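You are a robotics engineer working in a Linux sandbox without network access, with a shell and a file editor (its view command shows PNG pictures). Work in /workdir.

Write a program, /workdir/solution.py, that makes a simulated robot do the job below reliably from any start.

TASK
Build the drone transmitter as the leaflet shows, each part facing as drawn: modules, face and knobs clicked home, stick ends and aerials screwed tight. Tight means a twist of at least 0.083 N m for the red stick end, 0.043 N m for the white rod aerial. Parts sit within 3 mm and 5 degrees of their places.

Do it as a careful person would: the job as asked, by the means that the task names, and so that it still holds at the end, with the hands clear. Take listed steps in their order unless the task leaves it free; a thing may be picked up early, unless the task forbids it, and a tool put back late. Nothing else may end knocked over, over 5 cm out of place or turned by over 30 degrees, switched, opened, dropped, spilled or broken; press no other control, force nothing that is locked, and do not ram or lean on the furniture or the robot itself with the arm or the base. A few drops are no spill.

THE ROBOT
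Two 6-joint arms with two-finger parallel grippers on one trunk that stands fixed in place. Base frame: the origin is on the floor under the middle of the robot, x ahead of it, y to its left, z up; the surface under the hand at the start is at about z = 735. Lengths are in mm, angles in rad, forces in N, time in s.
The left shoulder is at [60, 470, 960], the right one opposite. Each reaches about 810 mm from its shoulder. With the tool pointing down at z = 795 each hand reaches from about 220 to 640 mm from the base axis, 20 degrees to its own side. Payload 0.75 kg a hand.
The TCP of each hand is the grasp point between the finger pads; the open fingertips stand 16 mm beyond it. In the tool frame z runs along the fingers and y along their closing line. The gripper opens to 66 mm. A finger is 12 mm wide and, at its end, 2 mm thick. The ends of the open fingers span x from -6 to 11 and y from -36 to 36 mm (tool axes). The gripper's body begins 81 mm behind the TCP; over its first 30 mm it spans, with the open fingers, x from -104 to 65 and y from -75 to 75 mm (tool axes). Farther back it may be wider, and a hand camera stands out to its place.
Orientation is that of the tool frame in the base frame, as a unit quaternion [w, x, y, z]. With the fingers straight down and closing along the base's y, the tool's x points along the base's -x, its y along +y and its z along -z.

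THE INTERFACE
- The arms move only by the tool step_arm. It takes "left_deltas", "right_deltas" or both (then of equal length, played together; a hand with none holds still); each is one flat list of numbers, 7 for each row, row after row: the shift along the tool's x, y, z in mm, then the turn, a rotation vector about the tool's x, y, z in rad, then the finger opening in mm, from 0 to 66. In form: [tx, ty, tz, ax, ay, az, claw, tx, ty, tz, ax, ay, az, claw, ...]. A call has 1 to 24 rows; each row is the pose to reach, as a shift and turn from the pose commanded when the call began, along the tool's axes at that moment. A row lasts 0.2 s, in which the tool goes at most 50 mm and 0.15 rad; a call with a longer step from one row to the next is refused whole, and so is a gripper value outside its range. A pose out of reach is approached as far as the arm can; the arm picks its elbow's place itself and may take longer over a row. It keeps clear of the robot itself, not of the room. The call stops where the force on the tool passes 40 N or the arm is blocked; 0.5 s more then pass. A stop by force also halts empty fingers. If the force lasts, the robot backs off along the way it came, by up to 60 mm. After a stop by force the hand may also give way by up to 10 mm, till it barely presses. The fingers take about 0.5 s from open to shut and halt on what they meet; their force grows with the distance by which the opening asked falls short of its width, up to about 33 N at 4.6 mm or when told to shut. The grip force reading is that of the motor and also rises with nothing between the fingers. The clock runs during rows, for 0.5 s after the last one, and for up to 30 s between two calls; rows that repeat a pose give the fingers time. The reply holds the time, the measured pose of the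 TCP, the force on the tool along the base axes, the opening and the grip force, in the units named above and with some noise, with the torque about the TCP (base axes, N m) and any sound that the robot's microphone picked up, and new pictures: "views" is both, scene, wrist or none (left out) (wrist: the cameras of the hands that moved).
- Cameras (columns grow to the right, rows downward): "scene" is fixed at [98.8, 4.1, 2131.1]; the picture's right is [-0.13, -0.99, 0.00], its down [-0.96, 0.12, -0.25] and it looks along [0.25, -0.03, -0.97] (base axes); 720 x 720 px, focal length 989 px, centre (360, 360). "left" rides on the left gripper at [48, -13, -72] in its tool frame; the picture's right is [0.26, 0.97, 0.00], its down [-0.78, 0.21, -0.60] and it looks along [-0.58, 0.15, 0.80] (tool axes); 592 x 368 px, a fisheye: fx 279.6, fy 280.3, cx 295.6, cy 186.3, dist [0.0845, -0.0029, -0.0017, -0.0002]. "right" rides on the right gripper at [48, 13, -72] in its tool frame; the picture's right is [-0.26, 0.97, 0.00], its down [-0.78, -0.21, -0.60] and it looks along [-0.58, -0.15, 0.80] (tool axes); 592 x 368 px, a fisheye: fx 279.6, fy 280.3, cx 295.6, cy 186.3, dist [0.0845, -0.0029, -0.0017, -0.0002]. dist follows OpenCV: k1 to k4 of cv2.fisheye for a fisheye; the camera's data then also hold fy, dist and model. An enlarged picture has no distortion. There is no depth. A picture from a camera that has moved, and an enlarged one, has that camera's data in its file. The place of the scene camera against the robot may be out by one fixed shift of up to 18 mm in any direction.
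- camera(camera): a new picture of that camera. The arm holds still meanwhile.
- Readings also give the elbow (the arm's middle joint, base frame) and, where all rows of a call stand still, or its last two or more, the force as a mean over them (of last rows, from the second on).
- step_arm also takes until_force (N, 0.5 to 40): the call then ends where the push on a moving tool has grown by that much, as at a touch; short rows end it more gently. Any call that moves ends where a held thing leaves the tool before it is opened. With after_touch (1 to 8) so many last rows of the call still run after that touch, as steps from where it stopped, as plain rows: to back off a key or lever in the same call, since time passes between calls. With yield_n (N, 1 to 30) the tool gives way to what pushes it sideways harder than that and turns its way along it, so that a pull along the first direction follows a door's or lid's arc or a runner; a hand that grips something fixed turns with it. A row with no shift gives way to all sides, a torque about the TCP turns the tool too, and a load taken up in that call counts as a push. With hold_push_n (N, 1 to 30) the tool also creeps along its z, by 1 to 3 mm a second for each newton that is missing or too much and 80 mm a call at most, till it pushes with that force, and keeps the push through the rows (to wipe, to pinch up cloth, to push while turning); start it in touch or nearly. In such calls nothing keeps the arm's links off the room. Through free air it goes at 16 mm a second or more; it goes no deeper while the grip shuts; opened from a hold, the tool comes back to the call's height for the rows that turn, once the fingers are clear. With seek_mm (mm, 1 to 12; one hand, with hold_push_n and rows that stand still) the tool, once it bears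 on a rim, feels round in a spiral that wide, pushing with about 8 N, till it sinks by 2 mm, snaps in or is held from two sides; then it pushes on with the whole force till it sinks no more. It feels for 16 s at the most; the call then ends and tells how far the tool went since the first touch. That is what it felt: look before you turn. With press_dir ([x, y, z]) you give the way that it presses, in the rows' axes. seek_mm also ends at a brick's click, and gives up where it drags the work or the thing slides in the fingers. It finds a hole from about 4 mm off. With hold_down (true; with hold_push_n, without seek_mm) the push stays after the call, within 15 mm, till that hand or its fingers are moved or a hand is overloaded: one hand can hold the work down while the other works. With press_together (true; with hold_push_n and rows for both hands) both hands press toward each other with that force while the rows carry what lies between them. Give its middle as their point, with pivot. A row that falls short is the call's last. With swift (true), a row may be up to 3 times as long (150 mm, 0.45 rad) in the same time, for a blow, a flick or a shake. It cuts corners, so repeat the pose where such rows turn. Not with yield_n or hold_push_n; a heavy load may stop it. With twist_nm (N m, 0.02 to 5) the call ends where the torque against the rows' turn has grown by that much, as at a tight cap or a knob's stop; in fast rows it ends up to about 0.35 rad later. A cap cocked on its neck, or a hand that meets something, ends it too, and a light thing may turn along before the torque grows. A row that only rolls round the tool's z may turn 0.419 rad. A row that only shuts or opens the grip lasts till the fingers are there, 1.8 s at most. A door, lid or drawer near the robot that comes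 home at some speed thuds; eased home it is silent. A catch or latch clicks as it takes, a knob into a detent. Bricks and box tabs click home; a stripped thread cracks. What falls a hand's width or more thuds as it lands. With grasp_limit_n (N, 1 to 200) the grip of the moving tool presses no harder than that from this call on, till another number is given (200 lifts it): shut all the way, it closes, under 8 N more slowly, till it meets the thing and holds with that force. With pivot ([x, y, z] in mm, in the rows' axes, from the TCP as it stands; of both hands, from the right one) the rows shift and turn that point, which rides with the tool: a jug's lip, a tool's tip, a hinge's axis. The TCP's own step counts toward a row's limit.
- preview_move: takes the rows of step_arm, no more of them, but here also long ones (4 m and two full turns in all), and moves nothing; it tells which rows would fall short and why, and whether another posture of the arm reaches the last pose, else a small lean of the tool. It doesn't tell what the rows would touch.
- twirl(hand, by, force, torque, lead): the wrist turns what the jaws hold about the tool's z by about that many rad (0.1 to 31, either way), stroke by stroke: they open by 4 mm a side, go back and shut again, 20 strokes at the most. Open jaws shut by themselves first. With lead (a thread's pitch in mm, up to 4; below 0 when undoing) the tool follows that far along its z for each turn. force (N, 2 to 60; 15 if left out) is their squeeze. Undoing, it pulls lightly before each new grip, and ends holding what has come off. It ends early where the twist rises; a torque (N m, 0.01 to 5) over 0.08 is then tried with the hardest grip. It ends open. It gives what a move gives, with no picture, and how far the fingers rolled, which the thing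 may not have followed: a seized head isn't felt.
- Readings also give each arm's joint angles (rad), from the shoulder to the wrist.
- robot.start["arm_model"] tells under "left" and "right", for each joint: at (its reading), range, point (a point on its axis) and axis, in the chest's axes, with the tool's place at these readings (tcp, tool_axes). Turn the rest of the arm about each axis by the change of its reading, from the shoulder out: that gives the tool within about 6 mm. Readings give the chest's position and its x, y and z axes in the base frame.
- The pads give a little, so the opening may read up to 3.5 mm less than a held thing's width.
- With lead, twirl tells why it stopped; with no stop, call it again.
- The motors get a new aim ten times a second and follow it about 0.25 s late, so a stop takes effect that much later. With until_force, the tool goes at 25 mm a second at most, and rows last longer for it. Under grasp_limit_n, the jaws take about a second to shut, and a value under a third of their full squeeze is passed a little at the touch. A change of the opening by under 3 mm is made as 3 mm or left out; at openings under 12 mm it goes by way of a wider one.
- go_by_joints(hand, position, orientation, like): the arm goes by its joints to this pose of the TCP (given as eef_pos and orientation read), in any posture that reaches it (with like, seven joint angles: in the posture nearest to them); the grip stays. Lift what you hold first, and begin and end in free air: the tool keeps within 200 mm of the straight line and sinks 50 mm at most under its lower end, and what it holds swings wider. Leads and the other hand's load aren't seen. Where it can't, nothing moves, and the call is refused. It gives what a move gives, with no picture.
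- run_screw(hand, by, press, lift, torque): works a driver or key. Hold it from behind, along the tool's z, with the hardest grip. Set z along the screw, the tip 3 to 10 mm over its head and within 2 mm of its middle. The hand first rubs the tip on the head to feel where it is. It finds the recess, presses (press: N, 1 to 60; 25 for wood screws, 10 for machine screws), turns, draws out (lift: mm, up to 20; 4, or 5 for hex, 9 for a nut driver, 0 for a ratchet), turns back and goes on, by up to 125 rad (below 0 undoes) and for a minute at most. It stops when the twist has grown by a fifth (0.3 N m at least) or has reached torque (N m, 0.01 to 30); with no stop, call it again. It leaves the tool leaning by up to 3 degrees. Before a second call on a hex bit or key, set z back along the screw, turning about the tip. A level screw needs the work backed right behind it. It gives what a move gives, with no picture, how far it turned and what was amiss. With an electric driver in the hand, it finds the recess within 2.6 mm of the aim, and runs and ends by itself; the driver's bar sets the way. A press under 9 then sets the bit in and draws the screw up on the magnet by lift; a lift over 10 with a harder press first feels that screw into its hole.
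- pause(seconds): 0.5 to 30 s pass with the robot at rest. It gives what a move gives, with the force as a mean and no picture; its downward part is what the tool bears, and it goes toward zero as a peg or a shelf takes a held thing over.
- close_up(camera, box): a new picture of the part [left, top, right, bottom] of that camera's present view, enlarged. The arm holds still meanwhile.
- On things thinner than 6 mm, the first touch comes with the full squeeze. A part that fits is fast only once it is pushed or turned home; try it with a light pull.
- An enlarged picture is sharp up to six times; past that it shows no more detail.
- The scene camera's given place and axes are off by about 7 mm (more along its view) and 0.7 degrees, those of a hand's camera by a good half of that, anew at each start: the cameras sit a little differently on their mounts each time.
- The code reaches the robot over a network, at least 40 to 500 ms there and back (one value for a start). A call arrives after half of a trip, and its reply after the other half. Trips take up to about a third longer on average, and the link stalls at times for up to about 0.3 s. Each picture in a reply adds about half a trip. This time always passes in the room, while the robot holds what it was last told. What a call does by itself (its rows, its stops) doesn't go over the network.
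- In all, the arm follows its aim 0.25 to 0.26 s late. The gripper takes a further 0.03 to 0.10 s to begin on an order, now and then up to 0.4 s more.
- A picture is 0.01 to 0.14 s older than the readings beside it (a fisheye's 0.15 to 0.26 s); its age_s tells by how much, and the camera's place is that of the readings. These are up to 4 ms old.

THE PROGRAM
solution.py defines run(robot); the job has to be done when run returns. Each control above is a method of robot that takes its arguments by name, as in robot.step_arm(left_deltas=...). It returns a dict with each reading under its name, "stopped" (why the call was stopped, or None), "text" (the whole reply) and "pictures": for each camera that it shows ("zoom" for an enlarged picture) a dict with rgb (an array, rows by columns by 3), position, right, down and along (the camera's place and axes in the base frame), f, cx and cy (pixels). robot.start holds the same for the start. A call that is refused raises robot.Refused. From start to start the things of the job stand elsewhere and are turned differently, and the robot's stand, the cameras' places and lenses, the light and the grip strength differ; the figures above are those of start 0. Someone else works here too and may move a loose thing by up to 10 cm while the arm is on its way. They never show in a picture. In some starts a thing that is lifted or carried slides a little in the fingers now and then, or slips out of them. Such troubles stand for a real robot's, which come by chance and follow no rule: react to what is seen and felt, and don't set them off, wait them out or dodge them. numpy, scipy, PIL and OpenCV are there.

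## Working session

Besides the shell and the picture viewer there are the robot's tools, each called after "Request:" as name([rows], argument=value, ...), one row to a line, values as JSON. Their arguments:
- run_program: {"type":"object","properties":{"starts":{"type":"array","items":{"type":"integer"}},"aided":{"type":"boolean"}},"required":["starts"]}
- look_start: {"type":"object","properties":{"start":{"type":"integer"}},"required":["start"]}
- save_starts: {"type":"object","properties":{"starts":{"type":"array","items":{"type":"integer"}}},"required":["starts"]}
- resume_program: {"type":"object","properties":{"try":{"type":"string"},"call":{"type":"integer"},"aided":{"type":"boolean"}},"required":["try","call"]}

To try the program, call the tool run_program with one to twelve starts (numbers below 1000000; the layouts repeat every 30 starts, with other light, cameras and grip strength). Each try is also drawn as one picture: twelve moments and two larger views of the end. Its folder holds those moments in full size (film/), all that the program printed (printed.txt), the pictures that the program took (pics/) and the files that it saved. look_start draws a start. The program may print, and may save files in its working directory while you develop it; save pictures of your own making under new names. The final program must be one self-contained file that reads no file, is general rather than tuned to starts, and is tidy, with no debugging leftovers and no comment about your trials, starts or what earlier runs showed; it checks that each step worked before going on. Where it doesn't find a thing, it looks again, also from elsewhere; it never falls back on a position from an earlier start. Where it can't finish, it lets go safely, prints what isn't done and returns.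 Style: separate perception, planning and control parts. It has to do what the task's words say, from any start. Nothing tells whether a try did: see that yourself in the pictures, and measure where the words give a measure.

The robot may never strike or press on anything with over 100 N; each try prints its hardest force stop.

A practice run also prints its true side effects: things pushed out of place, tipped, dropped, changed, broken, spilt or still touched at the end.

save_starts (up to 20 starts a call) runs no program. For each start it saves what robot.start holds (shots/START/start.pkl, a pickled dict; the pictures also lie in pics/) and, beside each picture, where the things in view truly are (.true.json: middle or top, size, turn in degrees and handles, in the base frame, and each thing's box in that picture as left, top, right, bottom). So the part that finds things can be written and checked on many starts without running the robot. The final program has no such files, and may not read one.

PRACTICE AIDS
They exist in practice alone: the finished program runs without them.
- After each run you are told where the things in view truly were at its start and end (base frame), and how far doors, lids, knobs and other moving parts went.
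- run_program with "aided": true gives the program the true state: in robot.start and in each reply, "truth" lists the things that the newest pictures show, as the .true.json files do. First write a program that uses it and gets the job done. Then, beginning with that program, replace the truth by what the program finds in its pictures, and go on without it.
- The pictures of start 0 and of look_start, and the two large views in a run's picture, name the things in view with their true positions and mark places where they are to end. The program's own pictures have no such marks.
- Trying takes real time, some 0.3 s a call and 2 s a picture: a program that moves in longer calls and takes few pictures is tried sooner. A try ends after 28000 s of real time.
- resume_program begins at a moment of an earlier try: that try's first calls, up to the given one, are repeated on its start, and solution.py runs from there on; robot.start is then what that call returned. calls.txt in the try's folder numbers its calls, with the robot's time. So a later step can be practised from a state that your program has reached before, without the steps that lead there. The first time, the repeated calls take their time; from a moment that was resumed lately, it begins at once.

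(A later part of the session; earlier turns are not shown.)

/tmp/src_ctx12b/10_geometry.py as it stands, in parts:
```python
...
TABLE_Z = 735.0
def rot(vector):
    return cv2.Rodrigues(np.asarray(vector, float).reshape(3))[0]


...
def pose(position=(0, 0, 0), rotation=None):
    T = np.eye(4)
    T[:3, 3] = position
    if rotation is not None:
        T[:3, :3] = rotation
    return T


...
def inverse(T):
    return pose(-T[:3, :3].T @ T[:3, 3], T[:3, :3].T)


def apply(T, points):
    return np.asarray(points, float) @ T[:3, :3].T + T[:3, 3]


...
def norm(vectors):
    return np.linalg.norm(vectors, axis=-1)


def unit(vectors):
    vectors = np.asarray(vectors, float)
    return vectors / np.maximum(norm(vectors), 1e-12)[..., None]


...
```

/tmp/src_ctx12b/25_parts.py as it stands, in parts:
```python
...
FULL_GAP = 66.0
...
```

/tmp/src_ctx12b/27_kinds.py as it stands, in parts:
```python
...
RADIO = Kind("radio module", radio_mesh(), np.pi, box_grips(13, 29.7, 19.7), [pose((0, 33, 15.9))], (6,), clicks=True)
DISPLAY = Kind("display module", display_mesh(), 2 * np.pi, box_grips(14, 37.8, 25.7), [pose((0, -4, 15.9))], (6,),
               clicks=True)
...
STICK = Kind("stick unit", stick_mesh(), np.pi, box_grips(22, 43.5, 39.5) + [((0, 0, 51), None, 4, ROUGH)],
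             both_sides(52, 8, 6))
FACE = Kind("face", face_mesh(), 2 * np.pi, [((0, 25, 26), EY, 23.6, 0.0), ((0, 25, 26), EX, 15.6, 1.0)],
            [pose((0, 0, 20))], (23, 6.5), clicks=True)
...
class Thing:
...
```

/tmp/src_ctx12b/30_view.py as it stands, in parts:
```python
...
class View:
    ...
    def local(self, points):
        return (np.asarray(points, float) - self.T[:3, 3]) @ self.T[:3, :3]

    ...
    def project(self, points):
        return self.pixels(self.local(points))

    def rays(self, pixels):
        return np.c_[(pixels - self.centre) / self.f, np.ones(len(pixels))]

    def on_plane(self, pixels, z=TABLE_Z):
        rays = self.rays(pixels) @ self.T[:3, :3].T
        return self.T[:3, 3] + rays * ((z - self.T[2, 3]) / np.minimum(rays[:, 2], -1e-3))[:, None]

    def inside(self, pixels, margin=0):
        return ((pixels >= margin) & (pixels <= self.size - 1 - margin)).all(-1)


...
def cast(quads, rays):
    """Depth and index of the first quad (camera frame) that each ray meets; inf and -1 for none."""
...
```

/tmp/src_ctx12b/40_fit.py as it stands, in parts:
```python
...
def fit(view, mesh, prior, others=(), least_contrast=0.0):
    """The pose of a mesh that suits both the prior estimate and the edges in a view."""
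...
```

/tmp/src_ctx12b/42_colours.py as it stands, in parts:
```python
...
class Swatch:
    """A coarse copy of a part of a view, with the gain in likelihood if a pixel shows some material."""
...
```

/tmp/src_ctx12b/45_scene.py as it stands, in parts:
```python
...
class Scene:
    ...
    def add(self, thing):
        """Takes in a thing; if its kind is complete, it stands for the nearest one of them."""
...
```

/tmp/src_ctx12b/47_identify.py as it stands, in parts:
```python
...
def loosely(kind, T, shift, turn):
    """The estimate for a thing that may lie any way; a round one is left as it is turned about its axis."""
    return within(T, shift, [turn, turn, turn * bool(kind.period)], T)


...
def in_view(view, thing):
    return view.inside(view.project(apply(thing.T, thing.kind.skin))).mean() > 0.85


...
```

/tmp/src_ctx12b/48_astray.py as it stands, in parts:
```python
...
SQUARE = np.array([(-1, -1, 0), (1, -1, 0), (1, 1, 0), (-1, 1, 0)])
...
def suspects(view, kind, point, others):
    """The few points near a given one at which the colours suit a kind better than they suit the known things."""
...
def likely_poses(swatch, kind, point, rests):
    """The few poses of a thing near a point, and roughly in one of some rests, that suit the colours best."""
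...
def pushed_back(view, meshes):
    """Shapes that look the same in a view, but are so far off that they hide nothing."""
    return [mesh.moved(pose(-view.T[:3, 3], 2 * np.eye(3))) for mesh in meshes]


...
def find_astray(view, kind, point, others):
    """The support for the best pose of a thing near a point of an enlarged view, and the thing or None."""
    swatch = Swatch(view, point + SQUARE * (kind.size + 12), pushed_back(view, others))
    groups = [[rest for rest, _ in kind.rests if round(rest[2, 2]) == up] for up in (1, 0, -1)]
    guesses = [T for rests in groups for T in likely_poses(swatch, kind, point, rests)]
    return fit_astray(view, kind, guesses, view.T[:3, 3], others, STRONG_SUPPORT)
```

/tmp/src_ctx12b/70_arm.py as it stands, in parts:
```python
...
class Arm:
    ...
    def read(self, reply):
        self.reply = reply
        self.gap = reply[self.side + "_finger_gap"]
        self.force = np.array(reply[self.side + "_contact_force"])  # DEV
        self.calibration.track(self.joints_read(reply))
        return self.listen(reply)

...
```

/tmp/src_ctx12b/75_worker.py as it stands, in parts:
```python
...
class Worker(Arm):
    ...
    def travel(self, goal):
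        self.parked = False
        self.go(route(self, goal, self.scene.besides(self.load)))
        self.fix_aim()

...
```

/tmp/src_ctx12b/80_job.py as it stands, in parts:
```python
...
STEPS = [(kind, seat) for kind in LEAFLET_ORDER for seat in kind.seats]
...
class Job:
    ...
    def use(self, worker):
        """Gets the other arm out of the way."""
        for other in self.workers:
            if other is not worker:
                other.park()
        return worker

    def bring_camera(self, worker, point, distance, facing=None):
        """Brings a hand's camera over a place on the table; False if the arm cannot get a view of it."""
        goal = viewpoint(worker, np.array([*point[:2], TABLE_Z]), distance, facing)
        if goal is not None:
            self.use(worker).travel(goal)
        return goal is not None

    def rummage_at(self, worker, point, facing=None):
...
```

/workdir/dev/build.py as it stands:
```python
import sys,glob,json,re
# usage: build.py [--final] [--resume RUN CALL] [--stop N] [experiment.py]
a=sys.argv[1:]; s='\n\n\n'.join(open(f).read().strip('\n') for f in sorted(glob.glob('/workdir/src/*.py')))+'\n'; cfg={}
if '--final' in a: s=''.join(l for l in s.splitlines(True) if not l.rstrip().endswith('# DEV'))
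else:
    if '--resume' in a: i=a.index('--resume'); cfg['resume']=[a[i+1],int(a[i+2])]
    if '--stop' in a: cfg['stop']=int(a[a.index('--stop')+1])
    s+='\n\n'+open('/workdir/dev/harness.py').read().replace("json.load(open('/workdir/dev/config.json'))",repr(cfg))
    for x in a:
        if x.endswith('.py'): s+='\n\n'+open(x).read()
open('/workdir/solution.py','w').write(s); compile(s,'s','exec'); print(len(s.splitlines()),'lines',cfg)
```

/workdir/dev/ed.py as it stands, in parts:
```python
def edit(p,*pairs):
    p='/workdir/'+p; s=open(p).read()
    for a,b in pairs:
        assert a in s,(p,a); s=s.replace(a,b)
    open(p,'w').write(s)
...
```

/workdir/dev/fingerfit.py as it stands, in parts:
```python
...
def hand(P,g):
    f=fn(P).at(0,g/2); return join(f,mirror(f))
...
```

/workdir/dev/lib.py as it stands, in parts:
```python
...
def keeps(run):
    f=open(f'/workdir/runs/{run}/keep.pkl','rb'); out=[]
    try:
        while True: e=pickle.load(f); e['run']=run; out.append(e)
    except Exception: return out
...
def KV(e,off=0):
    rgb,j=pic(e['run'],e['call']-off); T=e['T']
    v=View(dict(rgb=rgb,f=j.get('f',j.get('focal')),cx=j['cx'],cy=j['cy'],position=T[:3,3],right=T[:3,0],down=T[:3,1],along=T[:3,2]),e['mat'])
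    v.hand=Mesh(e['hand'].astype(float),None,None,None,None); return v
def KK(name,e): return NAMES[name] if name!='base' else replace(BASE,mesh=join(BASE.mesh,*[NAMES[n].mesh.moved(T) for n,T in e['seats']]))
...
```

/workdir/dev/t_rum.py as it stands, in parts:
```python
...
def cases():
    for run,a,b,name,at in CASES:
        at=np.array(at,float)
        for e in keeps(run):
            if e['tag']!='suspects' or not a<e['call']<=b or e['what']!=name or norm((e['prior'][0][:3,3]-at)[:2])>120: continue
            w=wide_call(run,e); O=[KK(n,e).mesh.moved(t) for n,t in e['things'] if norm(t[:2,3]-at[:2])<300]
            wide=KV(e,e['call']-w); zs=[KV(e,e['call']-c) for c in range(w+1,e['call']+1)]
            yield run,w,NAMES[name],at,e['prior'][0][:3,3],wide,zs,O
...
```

View /tmp/m.png

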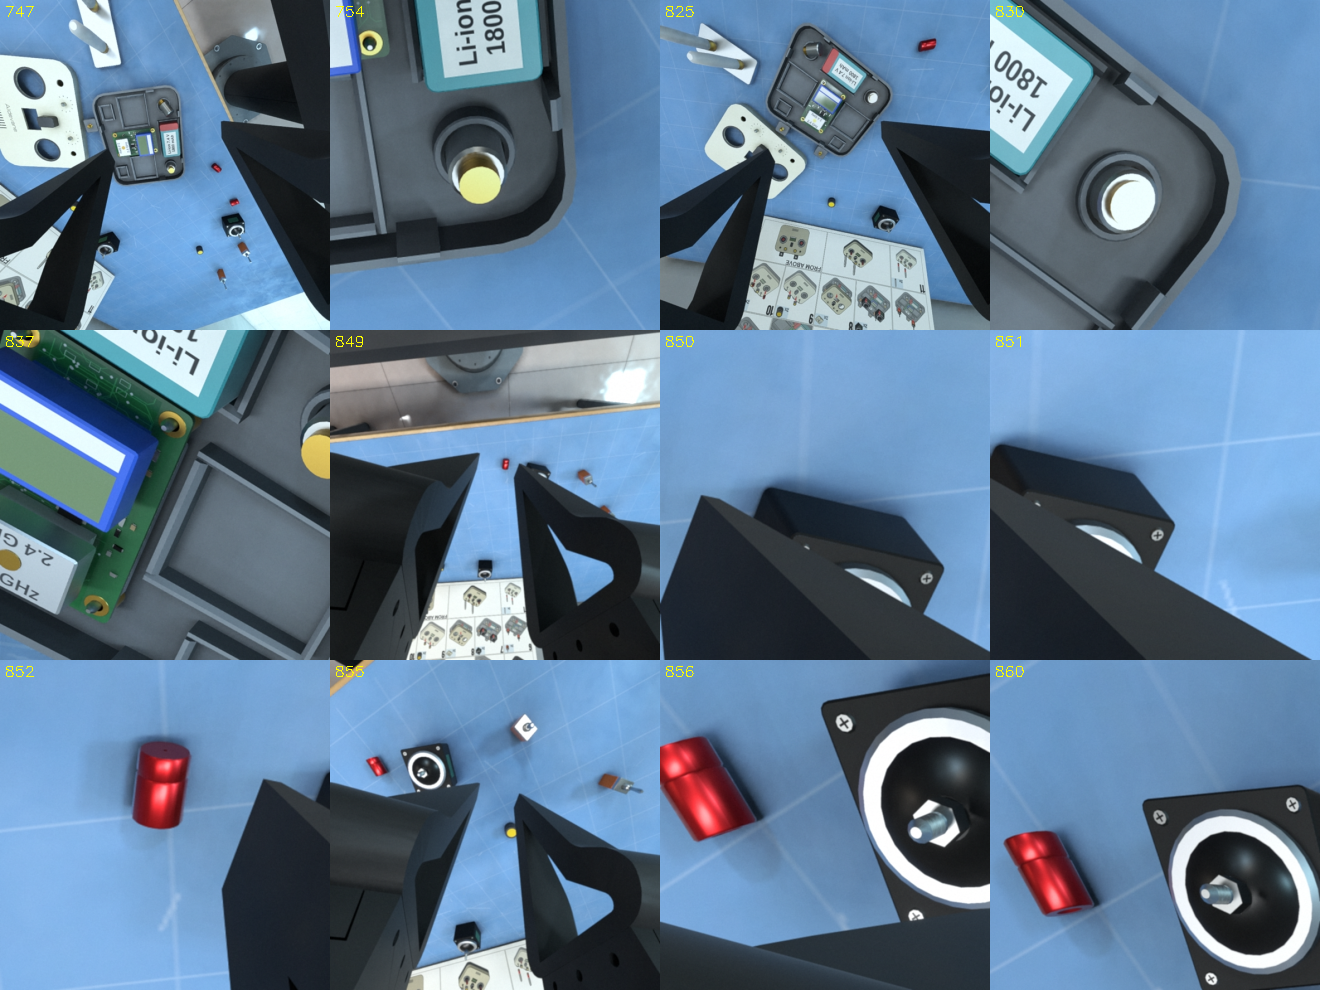

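```bash
cd /workdir && cat > dev/t_hop.py <<'E'
exec(open('/workdir/dev/t_rum.py').read().split("if __name__")[0])
def one(view,kind,T,eye,behind,others,turn=0.08):
    middle=apply(T,kind.middle)
    prior = loosely(kind, T, 1 + kind.size / 25, turn)
    prior.cov[:3, :3] += np.outer(unit(middle - eye), unit(middle - eye)) * 10 ** 2
    rough = fit(view, kind.mesh, prior, behind)
    return rough
def fin(view,kind,rough,others):
    found = fit(view, kind.mesh, loosely(kind, rough.T, 1, 0.03), others); th=Thing(kind,found.T)
    ok=th.bottom>TABLE_Z-6 and in_view(view,th)
    return min(rough.support+.1,found.support)*ok,found
dice=np.random.default_rng(0); tot=np.zeros((2,2),int)
for run,w,kind,at,point,wide,zs,O in cases():
    if kind is STICK: continue
    S=suspects(wide,kind,point,O); d=norm(wide.project(S)-wide.project(at))*norm(wide.local(at))/wide.f
    k=int(d.argmin()); z=min(zs,key=lambda z:norm(z.project(at)-z.size/2))
    spot=z.on_plane((z.size/2)[None],S[k][2])[0]; behind=pushed_back(z,O); eye=z.T[:3,3]
    sw=Swatch(z,spot+SQUARE*(kind.size+12),behind)
    groups=[[rest for rest,_ in kind.rests if round(rest[2,2])==up] for up in (1,0,-1)]
    G=[T for rests in groups for T in likely_poses(sw,kind,spot,rests)]
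    R=[one(z,kind,T,eye,behind,O) for T in G]
    def best(R):
        F=[fin(z,kind,r,O) for r in sorted(R,key=lambda r:-r.support)[:6]]; s,f=max(F,key=lambda f:f[0]); return s,norm(apply(f.T,kind.middle)-at)
    a=best(R); t=time.time()
    for rnd in range(3):
        R.sort(key=lambda r:-r.support)
        for r in R[:2]:
            for _ in range(6):
                m=apply(r.T,kind.middle); Q=rot(dice.normal(0,.2,3))@r.T[:3,:3]
                R.append(one(z,kind,pose(m-Q@kind.middle,Q),eye,behind,O))
    b=best(R)
    for i,x in enumerate((a,b)):
        if x[0]>.55: tot[i,int(x[1]>16)]+=1
    print(run[4:],w,kind.name[:5],'off %.0f'%d.min(),'| %.2f d%.0f'%a,'| %.2f d%.0f'%b,'%.1fs'%(time.time()-t))
print(tot)
E
timeout 570 python3 dev/t_hop.py 2>&1 | cut -c1-120 | tail -50
```

```text
start11 728 motor off 8 | 0.69 d2 | 0.69 d2 0.8s
start11 808 motor off 12 | 0.61 d2 | 0.62 d2 0.7s
start11 901 motor off 13 | 0.52 d12 | 0.00 d12 0.7s
start11 986 motor off 13 | 0.39 d27 | 0.00 d19 0.6s
start10 790 motor off 33 | 0.38 d38 | 0.42 d44 0.8s
start10 867 motor off 27 | 0.68 d24 | 0.71 d24 0.6s
start10 1003 motor off 32 | 0.44 d66 | 0.44 d68 0.7s
start10 1109 motor off 28 | 0.25 d18 | 0.30 d21 0.6s
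start11 777 motor off 15 | 0.70 d12 | 0.63 d5 0.7s
start11 853 motor off 22 | 0.67 d12 | 0.67 d4 0.8s
start11 943 motor off 24 | 0.33 d26 | 0.42 d27 0.7s
start11 1028 motor off 18 | 0.63 d5 | 0.75 d12 0.8s
start4 603 radio off 39 | 0.47 d47 | 0.48 d48 0.8s
start4 685 radio off 10 | 0.54 d11 | 0.51 d12 0.7s
start4 770 radio off 10 | 0.69 d11 | 0.72 d12 0.7s
start4 845 radio off 8 | 0.42 d13 | 0.72 d10 0.8s
start6 674 motor off 13 | 0.42 d22 | 0.68 d4 0.9s
start6 739 motor off 15 | 0.72 d17 | 0.72 d17 0.9s
start6 755 motor off 9 | 0.71 d4 | 0.72 d3 0.9s
start6 771 motor off 8 | 0.66 d3 | 0.67 d3 0.9s
start6 838 motor off 14 | 0.70 d3 | 0.71 d3 0.8s
start6 854 motor off 9 | 0.72 d3 | 0.73 d4 0.8s
start6 874 motor off 16 | 0.62 d10 | 0.63 d10 0.7s
start6 939 motor off 15 | 0.69 d2 | 0.75 d18 0.8s
start6 1019 motor off 51 | 0.35 d70 | 0.35 d70 0.7s
start6 1096 motor off 7 | 0.36 d3 | 0.39 d5 0.7s
start8 328 radio off 7 | 0.83 d6 | 0.83 d6 0.7s
start8 418 radio off 4 | 0.53 d9 | 0.77 d9 0.7s
start8 536 radio off 3 | 0.83 d9 | 0.84 d9 0.6s
start8 634 radio off 2 | 0.73 d3 | 0.73 d3 0.7s
start6 366 radio off 28 | 0.46 d27 | 0.47 d33 0.7s
start6 434 radio off 9 | 0.50 d35 | 0.00 d41 0.6s
start7 682 motor off 5 | 0.00 d10 | 0.00 d10 0.7s
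start10 747 motor off 40 | 0.30 d54 | 0.31 d54 0.6s
start10 825 motor off 14 | 0.13 d46 | 0.00 d80 0.6s
start10 876 motor off 153 | 0.40 d11 | 0.64 d7 0.7s
start10 960 motor off 14 | 0.28 d34 | 0.32 d37 0.7s
start10 1068 motor off 35 | 0.26 d73 | 0.38 d68 0.6s
start13 532 radio off 5 | 0.43 d8 | 0.43 d8 0.6s
start13 598 radio off 8 | 0.58 d2 | 0.69 d14 0.7s
start13 679 radio off 11 | 0.47 d42 | 0.59 d49 0.7s
start13 754 radio off 23 | 0.45 d42 | 0.51 d35 0.7s
[[16  2]
 [19  4]]
```

```bash
cd /workdir && cat > dev/t_seat.py <<'E'
exec(open('/workdir/dev/lib.py').read())
import collections
res=collections.defaultdict(list); t0=time.time()
for run in sys.argv[1:]:
    seen=set()
    for e in keeps(run):
        if e['tag']!='base' or len(e['seats']) in seen: continue
        n=len(e['seats']); v=KV(e); B=Thing(KK('base',e),e['found'][0])
        # a free seat of a later kind, in a view with no load in the way
        for kind,seat in STEPS[n+1:n+2]:
            if (kind.name in('knob','stick end') and n<11) or (kind in (RADIO,DISPLAY) and n<2) or kind is FACE: continue
            spot=apply(B.T@seat,kind.middle); px=v.project(spot+SQUARE*kind.size)
            if not v.inside(px).all() or not np.isinf(cast(v.hand.quads,v.rays(px))[0]).all(): continue
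            seen.add(n); s,th=find_astray(v,kind,spot,[B.mesh])
            res[kind.name].append(round(s,2) if th else 0)
            if th: print(run,e['call'],kind.name,'%.2f'%s,apply(inverse(B.T),th.middle),th.T[2,:3])
for k,r in res.items(): print(k,len(r),sum(x>0 for x in r))
E
timeout 560 python3 dev/t_seat.py 045_start120 045_start122 045_start124 045_start126 045_start128 045_start130 045_start132 045_start135 045_start136 045_start137 2>&1 | cut -c1-150 | tail -40
```

```text
045_start137 471 motor 0.67 [-56.22 -44.04  14.25] [-0.62  0.08 -0.78]
045_start137 554 motor 0.63 [ 57.42 -43.23   8.92] [-0.54  0.21 -0.82]
board 6 0
motor 14 2
toggle switch 5 0
knob 7 0
stick end 5 0
display module 3 0
```

```bash
cd /workdir && python3 - <<'E'
exec(open('/workdir/dev/ed.py').read())
edit('src/80_job.py',('''        """Brings a hand's camera over a place on the table; False if the arm cannot get a view of it."""
''','''        """Brings an empty hand's camera over a place on the table; False if the arm cannot get a view of it."""
'''),('''        if goal is not None:
            self.use(worker).travel(goal)
''','''        if goal is not None:
            worker.opening = FULL_GAP
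            self.use(worker).travel(goal)
'''))
E
python3 dev/build.py
```

```text
2880 lines {}
```

Request:
run_program(starts=[151,153,155,157,159,163,164,169,180,182,186,191])

```text
start 151: the program ran to its end; ended at 2393 s after 1651 calls; force stops 0; side effects: none; picture: runs/046_start151/film.png
truly, at the start (base frame, mm): grey transmitter base middle [513.0, -116.0, 749.0], turned 38.0 degrees; green transmitter board middle [543.0, 370.0, 743.0], turned -74.0 degrees; teal transmitter battery middle [365.0, 193.0, 747.0], turned -105.0 degrees; control stick unit middle [510.0, 98.0, 762.0], turned -161.0 degrees; orange toggle switch unit middle [323.0, 54.0, 761.0], turned -162.0 degrees; silver vibration motor middle [423.0, 354.0, 748.0], turned -155.0 degrees; control stick unit middle [614.0, 57.0, 762.0], turned -167.0 degrees; orange toggle switch unit middle [328.0, -86.0, 761.0], turned 97.0 degrees; silver vibration motor middle [450.0, 46.0, 748.0], turned 32.0 degrees; blue display module middle [642.0, 240.0, 744.0], turned 129.0 degrees; silver radio module middle [345.0, 4.0, 744.0], turned -174.0 degrees; cream transmitter face middle [532.0, -380.0, 751.0], turned 103.0 degrees; red stick end middle [371.0, 40.0, 741.0], turned -25.0 degrees; yellow-topped knob middle [394.0, -301.0, 742.0], turned -176.0 degrees; white rod aerial middle [379.0, -373.0, 793.0], turned -121.0 degrees; red stick end middle [304.0, -171.0, 741.0], turned 172.0 degrees
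truly, at the end (base frame, mm): grey transmitter base middle [412.0, -212.0, 749.0], turned 37.0 degrees; teal transmitter battery middle [446.0, -258.0, 753.0], turned 37.0 degrees; control stick unit middle [372.0, -246.0, 768.0], turned -143.0 degrees; orange toggle switch unit middle [433.0, -146.0, 767.0], turned -143.0 degrees; silver vibration motor middle [489.0, -221.0, 754.0], turned -163.0 degrees; control stick unit middle [455.0, -183.0, 768.0], turned -144.0 degrees; orange toggle switch unit middle [343.0, -214.0, 767.0], turned 37.0 degrees; silver vibration motor middle [399.0, -288.0, 754.0], turned -96.0 degrees; blue display module middle [421.0, -224.0, 760.0], turned 37.0 degrees; silver radio module middle [399.0, -194.0, 759.0], turned -143.0 degrees; cream transmitter face middle [418.0, -221.0, 772.0], turned 36.0 degrees; red stick end middle [455.0, -183.0, 795.0], turned 152.0 degrees; yellow-topped knob middle [366.0, -195.0, 782.0], turned -123.0 degrees; white rod aerial middle [402.0, -132.0, 803.0], turned -54.0 degrees; red stick end middle [372.0, -246.0, 795.0], turned -46.0 degrees; yellow-topped knob middle [409.0, -163.0, 782.0], turned 152.0 degrees
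built

start 153: the program ran to its end; ended at 2909 s after 1839 calls; force stops 0; side effects: none; picture: runs/046_start153/film.png
truly, at the start (base frame, mm): grey transmitter base middle [544.0, 152.0, 749.0], turned 70.0 degrees; green transmitter board middle [357.0, 453.0, 743.0], turned 170.0 degrees; teal transmitter battery middle [294.0, 117.0, 747.0], turned -148.0 degrees; control stick unit middle [596.0, 383.0, 762.0], turned 80.0 degrees; orange toggle switch unit middle [302.0, 302.0, 761.0], turned 163.0 degrees; silver vibration motor middle [278.0, 217.0, 748.0], turned -164.0 degrees; control stick unit middle [384.0, 253.0, 762.0], turned 101.0 degrees; orange toggle switch unit middle [322.0, 538.0, 761.0], turned -23.0 degrees; silver vibration motor middle [368.0, 65.0, 748.0], turned 59.0 degrees; blue display module middle [474.0, 542.0, 744.0], turned -73.0 degrees; silver radio module middle [407.0, 49.0, 744.0], turned 99.0 degrees; cream transmitter face middle [505.0, -94.0, 751.0], turned 79.0 degrees; red stick end middle [280.0, -222.0, 741.0], turned 169.0 degrees; yellow-topped knob middle [306.0, -36.0, 742.0], turned -169.0 degrees; white rod aerial middle [426.0, -257.0, 793.0], turned -99.0 degrees; red stick end middle [344.0, -125.0, 741.0], turned 108.0 degrees
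truly, at the end (base frame, mm): grey transmitter base middle [358.0, -140.0, 749.0], turned 40.0 degrees; green transmitter board middle [356.0, -137.0, 749.0], turned 40.0 degrees; teal transmitter battery middle [395.0, -184.0, 753.0], turned 40.0 degrees; control stick unit middle [400.0, -109.0, 768.0], turned 39.0 degrees; orange toggle switch unit middle [290.0, -145.0, 767.0], turned -141.0 degrees; silver vibration motor middle [436.0, -145.0, 754.0], turned 160.0 degrees; control stick unit middle [320.0, -175.0, 768.0], turned -140.0 degrees; orange toggle switch unit middle [376.0, -73.0, 767.0], turned 40.0 degrees; silver vibration motor middle [350.0, -217.0, 754.0], turned -55.0 degrees; blue display module middle [368.0, -151.0, 760.0], turned 40.0 degrees; silver radio module middle [344.0, -122.0, 759.0], turned 40.0 degrees; cream transmitter face middle [365.0, -148.0, 772.0], turned 39.0 degrees; red stick end middle [400.0, -109.0, 795.0], turned -10.0 degrees; yellow-topped knob middle [353.0, -91.0, 782.0], turned 165.0 degrees; white rod aerial middle [344.0, -60.0, 803.0], turned -81.0 degrees; red stick end middle [320.0, -175.0, 795.0], turned 9.0 degrees
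built

start 155: the program ran to its end; ended at 2351 s after 1741 calls; force stops 0; side effects: none; picture: runs/046_start155/film.png
truly, at the start (base frame, mm): grey transmitter base middle [475.0, -131.0, 749.0], turned -178.0 degrees; green transmitter board middle [551.0, 59.0, 743.0], turned 9.0 degrees; teal transmitter battery middle [623.0, -123.0, 747.0], turned 41.0 degrees; control stick unit middle [482.0, 336.0, 762.0], turned 135.0 degrees; orange toggle switch unit middle [616.0, 121.0, 761.0], turned 87.0 degrees; silver vibration motor middle [491.0, 9.0, 748.0], turned -70.0 degrees; control stick unit middle [456.0, 80.0, 762.0], turned -17.0 degrees; orange toggle switch unit middle [304.0, 234.0, 761.0], turned -142.0 degrees; silver vibration motor middle [460.0, 234.0, 748.0], turned -118.0 degrees; blue display module middle [367.0, 73.0, 744.0], turned 48.0 degrees; silver radio module middle [397.0, -260.0, 744.0], turned 147.0 degrees; cream transmitter face middle [542.0, -358.0, 751.0], turned 37.0 degrees; red stick end middle [285.0, 46.0, 741.0], turned -93.0 degrees; yellow-topped knob middle [326.0, -122.0, 742.0], turned -97.0 degrees; white rod aerial middle [378.0, -366.0, 793.0], turned -95.0 degrees; red stick end middle [534.0, -17.0, 741.0], turned 113.0 degrees
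truly, at the end (base frame, mm): grey transmitter base middle [430.0, -223.0, 749.0], turned -167.0 degrees; green transmitter board middle [431.0, -227.0, 749.0], turned -167.0 degrees; control stick unit middle [379.0, -232.0, 768.0], turned -168.0 degrees; orange toggle switch unit middle [384.0, -275.0, 767.0], turned 12.0 degrees; control stick unit middle [480.0, -209.0, 768.0], turned -167.0 degrees; orange toggle switch unit middle [494.0, -250.0, 767.0], turned -167.0 degrees; silver vibration motor middle [364.0, -183.0, 754.0], turned -136.0 degrees; blue display module middle [427.0, -209.0, 760.0], turned -167.0 degrees; silver radio module middle [435.0, -245.0, 759.0], turned -168.0 degrees; cream transmitter face middle [428.0, -213.0, 772.0], turned -167.0 degrees; red stick end middle [480.0, -209.0, 795.0], turned 154.0 degrees; yellow-topped knob middle [466.0, -258.0, 782.0], turned -130.0 degrees; white rod aerial middle [406.0, -301.0, 803.0], turned -78.0 degrees; red stick end middle [379.0, -232.0, 795.0], turned 25.0 degrees; yellow-topped knob middle [413.0, -270.0, 782.0], turned -129.0 degrees; white rod aerial middle [484.0, -283.0, 803.0], turned -122.0 degrees
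built

start 157: the program ran to its end; ended at 2407 s after 1704 calls; force stops 0; side effects: none; picture: runs/046_start157/film.png
truly, at the start (base frame, mm): grey transmitter base middle [481.0, -85.0, 749.0], turned -92.0 degrees; green transmitter board middle [588.0, 353.0, 743.0], turned 62.0 degrees; teal transmitter battery middle [332.0, 18.0, 747.0], turned 143.0 degrees; control stick unit middle [448.0, 146.0, 762.0], turned -126.0 degrees; orange toggle switch unit middle [581.0, 258.0, 761.0], turned 10.0 degrees; silver vibration motor middle [335.0, -161.0, 748.0], turned -31.0 degrees; control stick unit middle [548.0, 54.0, 762.0], turned -57.0 degrees; orange toggle switch unit middle [281.0, 115.0, 761.0], turned 120.0 degrees; silver vibration motor middle [505.0, 223.0, 748.0], turned 142.0 degrees; blue display module middle [329.0, 274.0, 744.0], turned -65.0 degrees; silver radio module middle [532.0, 122.0, 744.0], turned 42.0 degrees; cream transmitter face middle [522.0, -315.0, 751.0], turned -82.0 degrees; red stick end middle [370.0, 159.0, 741.0], turned 120.0 degrees; yellow-topped knob middle [291.0, -391.0, 742.0], turned 154.0 degrees; white rod aerial middle [374.0, -239.0, 793.0], turned -97.0 degrees; red stick end middle [407.0, -350.0, 741.0], turned 79.0 degrees
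truly, at the end (base frame, mm): grey transmitter base middle [496.0, -362.0, 749.0], turned -93.0 degrees; green transmitter board middle [500.0, -361.0, 749.0], turned -93.0 degrees; teal transmitter battery middle [439.0, -359.0, 753.0], turned -93.0 degrees; control stick unit middle [491.0, -413.0, 768.0], turned -93.0 degrees; orange toggle switch unit middle [534.0, -419.0, 767.0], turned 88.0 degrees; silver vibration motor middle [445.0, -303.0, 754.0], turned 136.0 degrees; control stick unit middle [496.0, -309.0, 768.0], turned -93.0 degrees; orange toggle switch unit middle [539.0, -307.0, 767.0], turned 88.0 degrees; silver vibration motor middle [440.0, -415.0, 754.0], turned 75.0 degrees; blue display module middle [482.0, -361.0, 760.0], turned -93.0 degrees; silver radio module middle [519.0, -362.0, 759.0], turned 88.0 degrees; cream transmitter face middle [486.0, -361.0, 772.0], turned -93.0 degrees; red stick end middle [491.0, -413.0, 795.0], turned -161.0 degrees; yellow-topped knob middle [539.0, -336.0, 782.0], turned -163.0 degrees; white rod aerial middle [565.0, -405.0, 803.0], turned -123.0 degrees; red stick end middle [496.0, -309.0, 795.0], turned 109.0 degrees
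built

start 159: the program ran to its end; ended at 2876 s after 1767 calls; force stops 0; side effects: none; picture: runs/046_start159/film.png
truly, at the start (base frame, mm): grey transmitter base middle [493.0, -79.0, 749.0], turned 23.0 degrees; green transmitter board middle [541.0, 237.0, 743.0], turned 46.0 degrees; teal transmitter battery middle [336.0, -65.0, 747.0], turned 137.0 degrees; control stick unit middle [312.0, 229.0, 762.0], turned -171.0 degrees; orange toggle switch unit middle [574.0, 119.0, 761.0], turned -27.0 degrees; silver vibration motor middle [411.0, 312.0, 748.0], turned 111.0 degrees; control stick unit middle [425.0, 138.0, 762.0], turned -38.0 degrees; orange toggle switch unit middle [493.0, 307.0, 761.0], turned 113.0 degrees; silver vibration motor middle [528.0, 109.0, 748.0], turned 75.0 degrees; blue display module middle [311.0, 119.0, 744.0], turned -139.0 degrees; silver radio module middle [620.0, 124.0, 744.0], turned -46.0 degrees; cream transmitter face middle [444.0, -474.0, 751.0], turned -180.0 degrees; red stick end middle [426.0, -250.0, 741.0], turned 177.0 degrees; yellow-topped knob middle [348.0, 62.0, 742.0], turned -38.0 degrees; white rod aerial middle [364.0, -304.0, 793.0], turned -107.0 degrees; red stick end middle [271.0, -67.0, 741.0], turned 56.0 degrees
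truly, at the end (base frame, mm): grey transmitter base middle [436.0, -180.0, 749.0], turned 35.0 degrees; green transmitter board middle [434.0, -176.0, 749.0], turned 35.0 degrees; teal transmitter battery middle [469.0, -226.0, 753.0], turned 35.0 degrees; control stick unit middle [480.0, -152.0, 768.0], turned -145.0 degrees; orange toggle switch unit middle [367.0, -179.0, 767.0], turned 35.0 degrees; silver vibration motor middle [513.0, -191.0, 754.0], turned 115.0 degrees; control stick unit middle [395.0, -212.0, 768.0], turned 35.0 degrees; orange toggle switch unit middle [458.0, -114.0, 767.0], turned 35.0 degrees; silver vibration motor middle [421.0, -255.0, 754.0], turned 167.0 degrees; blue display module middle [444.0, -191.0, 760.0], turned 35.0 degrees; silver radio module middle [423.0, -161.0, 759.0], turned -144.0 degrees; cream transmitter face middle [442.0, -188.0, 772.0], turned 35.0 degrees; red stick end middle [395.0, -212.0, 795.0], turned -172.0 degrees; yellow-topped knob middle [434.0, -130.0, 782.0], turned -69.0 degrees; white rod aerial middle [428.0, -99.0, 803.0], turned -98.0 degrees; red stick end middle [480.0, -152.0, 795.0], turned 132.0 degrees
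built

start 163: the program ran to its end; ended at 2151 s after 1672 calls; force stops 0; side effects: none; picture: runs/046_start163/film.png
truly, at the start (base frame, mm): grey transmitter base middle [467.0, -116.0, 749.0], turned -94.0 degrees; green transmitter board middle [283.0, -139.0, 743.0], turned 67.0 degrees; teal transmitter battery middle [476.0, 206.0, 747.0], turned 36.0 degrees; control stick unit middle [415.0, 78.0, 762.0], turned -13.0 degrees; orange toggle switch unit middle [343.0, -13.0, 761.0], turned -5.0 degrees; silver vibration motor middle [548.0, 62.0, 748.0], turned -177.0 degrees; control stick unit middle [296.0, 93.0, 762.0], turned -172.0 degrees; orange toggle switch unit middle [303.0, -19.0, 761.0], turned 149.0 degrees; silver vibration motor middle [315.0, 193.0, 748.0], turned 152.0 degrees; blue display module middle [628.0, -55.0, 744.0], turned -162.0 degrees; silver radio module middle [477.0, 94.0, 744.0], turned 16.0 degrees; cream transmitter face middle [534.0, -374.0, 751.0], turned -179.0 degrees; red stick end middle [246.0, -69.0, 741.0], turned 105.0 degrees; yellow-topped knob middle [467.0, -254.0, 742.0], turned -31.0 degrees; white rod aerial middle [391.0, -453.0, 793.0], turned -95.0 degrees; red stick end middle [339.0, -231.0, 741.0], turned -106.0 degrees
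truly, at the end (base frame, mm): grey transmitter base middle [409.0, -199.0, 749.0], turned -110.0 degrees; green transmitter board middle [412.0, -200.0, 749.0], turned -110.0 degrees; teal transmitter battery middle [355.0, -180.0, 753.0], turned -110.0 degrees; control stick unit middle [389.0, -247.0, 768.0], turned -110.0 degrees; orange toggle switch unit middle [428.0, -265.0, 767.0], turned 70.0 degrees; silver vibration motor middle [340.0, -234.0, 754.0], turned 119.0 degrees; control stick unit middle [424.0, -149.0, 768.0], turned -110.0 degrees; orange toggle switch unit middle [466.0, -160.0, 767.0], turned 70.0 degrees; silver vibration motor middle [378.0, -128.0, 754.0], turned 103.0 degrees; blue display module middle [396.0, -194.0, 760.0], turned -110.0 degrees; silver radio module middle [430.0, -206.0, 759.0], turned -110.0 degrees; cream transmitter face middle [399.0, -196.0, 772.0], turned -109.0 degrees; red stick end middle [389.0, -247.0, 795.0], turned 173.0 degrees; yellow-topped knob middle [439.0, -238.0, 782.0], turned 5.0 degrees; white rod aerial middle [462.0, -261.0, 803.0], turned -50.0 degrees; red stick end middle [424.0, -149.0, 795.0], turned -12.0 degrees
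built

start 164: the program ran to its end; ended at 2271 s after 1595 calls; force stops 0; side effects: none; picture: runs/046_start164/film.png
truly, at the start (base frame, mm): grey transmitter base middle [479.0, -85.0, 749.0], turned -108.0 degrees; green transmitter board middle [378.0, 205.0, 743.0], turned -86.0 degrees; teal transmitter battery middle [690.0, 206.0, 747.0], turned -34.0 degrees; control stick unit middle [389.0, 308.0, 762.0], turned -20.0 degrees; orange toggle switch unit middle [371.0, 90.0, 761.0], turned -179.0 degrees; silver vibration motor middle [322.0, 116.0, 748.0], turned -82.0 degrees; orange toggle switch unit middle [672.0, 147.0, 761.0], turned -54.0 degrees; silver vibration motor middle [374.0, -370.0, 748.0], turned -119.0 degrees; blue display module middle [529.0, 206.0, 744.0], turned -90.0 degrees; silver radio module middle [451.0, 232.0, 744.0], turned -64.0 degrees; cream transmitter face middle [590.0, -450.0, 751.0], turned 136.0 degrees; red stick end middle [342.0, -37.0, 741.0], turned 81.0 degrees; yellow-topped knob middle [391.0, -308.0, 742.0], turned 157.0 degrees; white rod aerial middle [361.0, -496.0, 793.0], turned -107.0 degrees; red stick end middle [343.0, -155.0, 741.0], turned 104.0 degrees; yellow-topped knob middle [460.0, -306.0, 742.0], turned 2.0 degrees
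truly, at the end (base frame, mm): grey transmitter base middle [393.0, -191.0, 749.0], turned -113.0 degrees; green transmitter board middle [396.0, -192.0, 749.0], turned -113.0 degrees; teal transmitter battery middle [340.0, -168.0, 753.0], turned -113.0 degrees; control stick unit middle [370.0, -238.0, 768.0], turned 67.0 degrees; orange toggle switch unit middle [452.0, -155.0, 767.0], turned 67.0 degrees; silver vibration motor middle [322.0, -222.0, 754.0], turned -11.0 degrees; control stick unit middle [411.0, -142.0, 768.0], turned 67.0 degrees; orange toggle switch unit middle [408.0, -258.0, 767.0], turned 67.0 degrees; silver vibration motor middle [365.0, -119.0, 754.0], turned -83.0 degrees; blue display module middle [380.0, -185.0, 760.0], turned -113.0 degrees; silver radio module middle [414.0, -200.0, 759.0], turned -113.0 degrees; cream transmitter face middle [383.0, -187.0, 772.0], turned -112.0 degrees; red stick end middle [370.0, -238.0, 795.0], turned -137.0 degrees; yellow-topped knob middle [441.0, -182.0, 782.0], turned 150.0 degrees; white rod aerial middle [442.0, -255.0, 803.0], turned -68.0 degrees; red stick end middle [411.0, -142.0, 795.0], turned 115.0 degrees
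built

start 169: the program ran to its end; ended at 2813 s after 1770 calls; force stops 0; side effects: none; picture: runs/046_start169/film.png
truly, at the start (base frame, mm): grey transmitter base middle [478.0, -85.0, 749.0], turned -87.0 degrees; green transmitter board middle [403.0, 116.0, 743.0], turned -112.0 degrees; teal transmitter battery middle [392.0, 277.0, 747.0], turned 30.0 degrees; control stick unit middle [650.0, 296.0, 762.0], turned -70.0 degrees; orange toggle switch unit middle [466.0, 245.0, 761.0], turned 75.0 degrees; silver vibration motor middle [580.0, 265.0, 748.0], turned -154.0 degrees; control stick unit middle [620.0, 68.0, 762.0], turned -69.0 degrees; orange toggle switch unit middle [529.0, 218.0, 761.0], turned -103.0 degrees; silver vibration motor middle [294.0, -34.0, 748.0], turned 27.0 degrees; blue display module middle [606.0, -74.0, 744.0], turned -121.0 degrees; silver radio module middle [409.0, 334.0, 744.0], turned 22.0 degrees; cream transmitter face middle [593.0, -310.0, 751.0], turned -114.0 degrees; red stick end middle [406.0, -208.0, 741.0], turned -150.0 degrees; yellow-topped knob middle [330.0, -177.0, 742.0], turned -77.0 degrees; white rod aerial middle [438.0, -349.0, 793.0], turned -97.0 degrees; yellow-topped knob middle [450.0, -293.0, 742.0], turned 53.0 degrees
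truly, at the end (base frame, mm): grey transmitter base middle [368.0, -183.0, 749.0], turned -93.0 degrees; green transmitter board middle [372.0, -183.0, 749.0], turned -93.0 degrees; teal transmitter battery middle [311.0, -180.0, 753.0], turned -93.0 degrees; control stick unit middle [363.0, -235.0, 768.0], turned -93.0 degrees; orange toggle switch unit middle [411.0, -129.0, 767.0], turned 87.0 degrees; silver vibration motor middle [311.0, -237.0, 754.0], turned 147.0 degrees; control stick unit middle [368.0, -131.0, 768.0], turned -93.0 degrees; orange toggle switch unit middle [405.0, -241.0, 767.0], turned -93.0 degrees; silver vibration motor middle [317.0, -124.0, 754.0], turned 24.0 degrees; blue display module middle [354.0, -183.0, 760.0], turned -93.0 degrees; silver radio module middle [391.0, -184.0, 759.0], turned 87.0 degrees; cream transmitter face middle [357.0, -183.0, 772.0], turned -93.0 degrees; red stick end middle [368.0, -131.0, 795.0], turned -27.0 degrees; yellow-topped knob middle [410.0, -158.0, 782.0], turned -24.0 degrees; white rod aerial middle [436.0, -226.0, 803.0], turned -93.0 degrees; red stick end middle [363.0, -235.0, 795.0], turned -11.0 degrees
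built

start 180: the program ran to its end; ended at 2375 s after 1640 calls; force stops 0; side effects: none; picture: runs/046_start180/film.png
truly, at the start (base frame, mm): grey transmitter base middle [562.0, -70.0, 749.0], turned -30.0 degrees; green transmitter board middle [471.0, 98.0, 743.0], turned -75.0 degrees; teal transmitter battery middle [395.0, -94.0, 747.0], turned 27.0 degrees; control stick unit middle [667.0, 308.0, 762.0], turned 34.0 degrees; orange toggle switch unit middle [545.0, 272.0, 761.0], turned -176.0 degrees; silver vibration motor middle [381.0, 133.0, 748.0], turned -171.0 degrees; control stick unit middle [631.0, 155.0, 762.0], turned -92.0 degrees; orange toggle switch unit middle [395.0, 46.0, 761.0], turned -90.0 degrees; silver vibration motor middle [325.0, -137.0, 748.0], turned -176.0 degrees; blue display module middle [386.0, 292.0, 744.0], turned 163.0 degrees; silver radio module middle [637.0, 239.0, 744.0], turned -5.0 degrees; cream transmitter face middle [690.0, -339.0, 751.0], turned 161.0 degrees; red stick end middle [371.0, -212.0, 741.0], turned 86.0 degrees; yellow-topped knob middle [488.0, -314.0, 742.0], turned -69.0 degrees; white rod aerial middle [366.0, -319.0, 793.0], turned -120.0 degrees; red stick end middle [388.0, -38.0, 741.0], turned -87.0 degrees
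truly, at the end (base frame, mm): grey transmitter base middle [494.0, -335.0, 749.0], turned -15.0 degrees; green transmitter board middle [495.0, -332.0, 749.0], turned -15.0 degrees; teal transmitter battery middle [479.0, -391.0, 753.0], turned -15.0 degrees; control stick unit middle [543.0, -351.0, 768.0], turned -15.0 degrees; orange toggle switch unit middle [558.0, -311.0, 767.0], turned 165.0 degrees; silver vibration motor middle [534.0, -402.0, 754.0], turned 159.0 degrees; control stick unit middle [443.0, -324.0, 768.0], turned -15.0 degrees; orange toggle switch unit middle [450.0, -281.0, 767.0], turned -15.0 degrees; silver vibration motor middle [426.0, -372.0, 754.0], turned -87.0 degrees; blue display module middle [490.0, -350.0, 760.0], turned -15.0 degrees; silver radio module middle [500.0, -314.0, 759.0], turned -15.0 degrees; cream transmitter face middle [491.0, -345.0, 772.0], turned -15.0 degrees; red stick end middle [443.0, -324.0, 795.0], turned 93.0 degrees; yellow-topped knob middle [531.0, -302.0, 782.0], turned -53.0 degrees; white rod aerial middle [551.0, -278.0, 803.0], turned -105.0 degrees; red stick end middle [543.0, -351.0, 795.0], turned 82.0 degrees
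built

start 182: the program ran to its end; ended at 2466 s after 1892 calls; force stops 0; side effects: none; picture: runs/046_start182/film.png
truly, at the start (base frame, mm): grey transmitter base middle [568.0, 11.0, 749.0], turned -164.0 degrees; green transmitter board middle [373.0, 8.0, 743.0], turned 26.0 degrees; teal transmitter battery middle [387.0, 337.0, 747.0], turned 101.0 degrees; control stick unit middle [673.0, 218.0, 762.0], turned 141.0 degrees; orange toggle switch unit middle [538.0, 261.0, 761.0], turned 128.0 degrees; silver vibration motor middle [365.0, -73.0, 748.0], turned -4.0 degrees; control stick unit middle [527.0, 412.0, 762.0], turned 71.0 degrees; orange toggle switch unit middle [280.0, 146.0, 761.0], turned 9.0 degrees; silver vibration motor middle [477.0, 137.0, 748.0], turned 170.0 degrees; blue display module middle [359.0, 257.0, 744.0], turned 145.0 degrees; silver radio module middle [304.0, 375.0, 744.0], turned -33.0 degrees; cream transmitter face middle [604.0, -230.0, 751.0], turned 6.0 degrees; red stick end middle [380.0, -152.0, 741.0], turned 170.0 degrees; yellow-topped knob middle [319.0, -78.0, 742.0], turned 107.0 degrees; white rod aerial middle [445.0, -321.0, 793.0], turned -95.0 degrees; red stick end middle [436.0, -74.0, 741.0], turned -106.0 degrees
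truly, at the end (base frame, mm): grey transmitter base middle [366.0, -186.0, 749.0], turned 179.0 degrees; green transmitter board middle [366.0, -190.0, 749.0], turned 179.0 degrees; teal transmitter battery middle [368.0, -128.0, 753.0], turned 179.0 degrees; control stick unit middle [418.0, -185.0, 768.0], turned 179.0 degrees; orange toggle switch unit middle [309.0, -225.0, 767.0], turned -2.0 degrees; silver vibration motor middle [423.0, -134.0, 754.0], turned 17.0 degrees; control stick unit middle [314.0, -182.0, 768.0], turned -2.0 degrees; orange toggle switch unit middle [421.0, -228.0, 767.0], turned -1.0 degrees; silver vibration motor middle [311.0, -131.0, 754.0], turned 151.0 degrees; blue display module middle [366.0, -172.0, 760.0], turned 179.0 degrees; silver radio module middle [365.0, -209.0, 759.0], turned -1.0 degrees; cream transmitter face middle [366.0, -176.0, 772.0], turned 179.0 degrees; red stick end middle [418.0, -185.0, 795.0], turned 157.0 degrees; yellow-topped knob middle [392.0, -228.0, 782.0], turned 46.0 degrees; white rod aerial middle [324.0, -256.0, 803.0], turned -77.0 degrees; red stick end middle [314.0, -182.0, 795.0], turned 147.0 degrees
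built

start 186: the program ran to its end; ended at 1439 s after 831 calls; force stops 0; side effects: none; picture: runs/046_start186/film.png
truly, at the start (base frame, mm): grey transmitter base middle [472.0, -120.0, 749.0], turned 80.0 degrees; green transmitter board middle [502.0, 53.0, 743.0], turned 91.0 degrees; teal transmitter battery middle [331.0, -90.0, 747.0], turned -139.0 degrees; control stick unit middle [600.0, 277.0, 762.0], turned 43.0 degrees; orange toggle switch unit middle [452.0, 347.0, 761.0], turned 21.0 degrees; silver vibration motor middle [285.0, 46.0, 748.0], turned 14.0 degrees; control stick unit middle [335.0, -14.0, 762.0], turned 175.0 degrees; orange toggle switch unit middle [565.0, 4.0, 761.0], turned 101.0 degrees; silver vibration motor middle [581.0, 82.0, 748.0], turned -115.0 degrees; blue display module middle [456.0, 149.0, 744.0], turned 54.0 degrees; silver radio module middle [399.0, 240.0, 744.0], turned 146.0 degrees; cream transmitter face middle [551.0, -457.0, 751.0], turned 95.0 degrees; red stick end middle [437.0, 70.0, 741.0], turned -124.0 degrees; yellow-topped knob middle [642.0, -106.0, 742.0], turned 68.0 degrees; white rod aerial middle [373.0, -333.0, 793.0], turned -125.0 degrees; red stick end middle [338.0, 41.0, 741.0], turned -78.0 degrees
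truly, at the end (base frame, mm): grey transmitter base middle [436.0, -202.0, 749.0], turned 125.0 degrees; green transmitter board middle [434.0, -204.0, 749.0], turned 125.0 degrees; teal transmitter battery middle [483.0, -168.0, 753.0], turned 125.0 degrees; control stick unit middle [600.0, 277.0, 762.0], turned 43.0 degrees; orange toggle switch unit middle [436.0, -271.0, 767.0], turned -55.0 degrees; silver vibration motor middle [513.0, -216.0, 754.0], turned -27.0 degrees; control stick unit middle [335.0, -14.0, 762.0], turned 175.0 degrees; orange toggle switch unit middle [606.0, -30.0, 742.0], turned 41.0 degrees; silver vibration motor middle [448.0, -125.0, 754.0], turned -95.0 degrees; blue display module middle [449.0, -193.0, 760.0], turned 125.0 degrees; silver radio module middle [419.0, -215.0, 759.0], turned -55.0 degrees; cream transmitter face middle [551.0, -457.0, 751.0], turned 95.0 degrees; red stick end middle [437.0, 70.0, 741.0], turned -124.0 degrees; yellow-topped knob middle [642.0, -106.0, 742.0], turned 68.0 degrees; white rod aerial middle [373.0, -333.0, 793.0], turned -125.0 degrees; red stick end middle [338.0, 41.0, 741.0], turned -78.0 degrees
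stuck the toggle switch cannot be taken

start 191: the program ran to its end; ended at 2622 s after 1873 calls; force stops 0; side effects: none; picture: runs/046_start191/film.png
truly, at the start (base frame, mm): grey transmitter base middle [581.0, -23.0, 749.0], turned 3.0 degrees; green transmitter board middle [654.0, 274.0, 743.0], turned 169.0 degrees; teal transmitter battery middle [441.0, 149.0, 747.0], turned 99.0 degrees; control stick unit middle [568.0, 109.0, 762.0], turned -9.0 degrees; orange toggle switch unit middle [305.0, 220.0, 761.0], turned 128.0 degrees; silver vibration motor middle [497.0, 316.0, 748.0], turned 104.0 degrees; control stick unit middle [362.0, 243.0, 762.0], turned 11.0 degrees; orange toggle switch unit middle [536.0, 190.0, 761.0], turned -133.0 degrees; silver vibration motor middle [452.0, 87.0, 748.0], turned -69.0 degrees; blue display module middle [485.0, 370.0, 744.0], turned 58.0 degrees; silver radio module middle [542.0, 349.0, 744.0], turned -75.0 degrees; cream transmitter face middle [377.0, -95.0, 751.0], turned 85.0 degrees; red stick end middle [385.0, 296.0, 741.0], turned 146.0 degrees; yellow-topped knob middle [341.0, -297.0, 742.0], turned 114.0 degrees; white rod aerial middle [465.0, -266.0, 793.0], turned -124.0 degrees; red stick end middle [352.0, -235.0, 741.0], turned 97.0 degrees
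truly, at the end (base frame, mm): grey transmitter base middle [371.0, -148.0, 749.0], turned 10.0 degrees; green transmitter board middle [371.0, -144.0, 749.0], turned 10.0 degrees; teal transmitter battery middle [381.0, -204.0, 753.0], turned 10.0 degrees; control stick unit middle [320.0, -159.0, 768.0], turned -170.0 degrees; orange toggle switch unit middle [309.0, -118.0, 767.0], turned 9.0 degrees; silver vibration motor middle [435.0, -191.0, 754.0], turned -20.0 degrees; control stick unit middle [423.0, -142.0, 768.0], turned 10.0 degrees; orange toggle switch unit middle [420.0, -98.0, 767.0], turned -170.0 degrees; silver vibration motor middle [325.0, -210.0, 754.0], turned -46.0 degrees; blue display module middle [374.0, -162.0, 760.0], turned 10.0 degrees; silver radio module middle [367.0, -126.0, 759.0], turned -170.0 degrees; cream transmitter face middle [373.0, -158.0, 772.0], turned 9.0 degrees; red stick end middle [423.0, -142.0, 795.0], turned 95.0 degrees; yellow-topped knob middle [338.0, -111.0, 782.0], turned 3.0 degrees; white rod aerial middle [398.0, -71.0, 803.0], turned -110.0 degrees; red stick end middle [320.0, -159.0, 795.0], turned 152.0 degrees
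built
```

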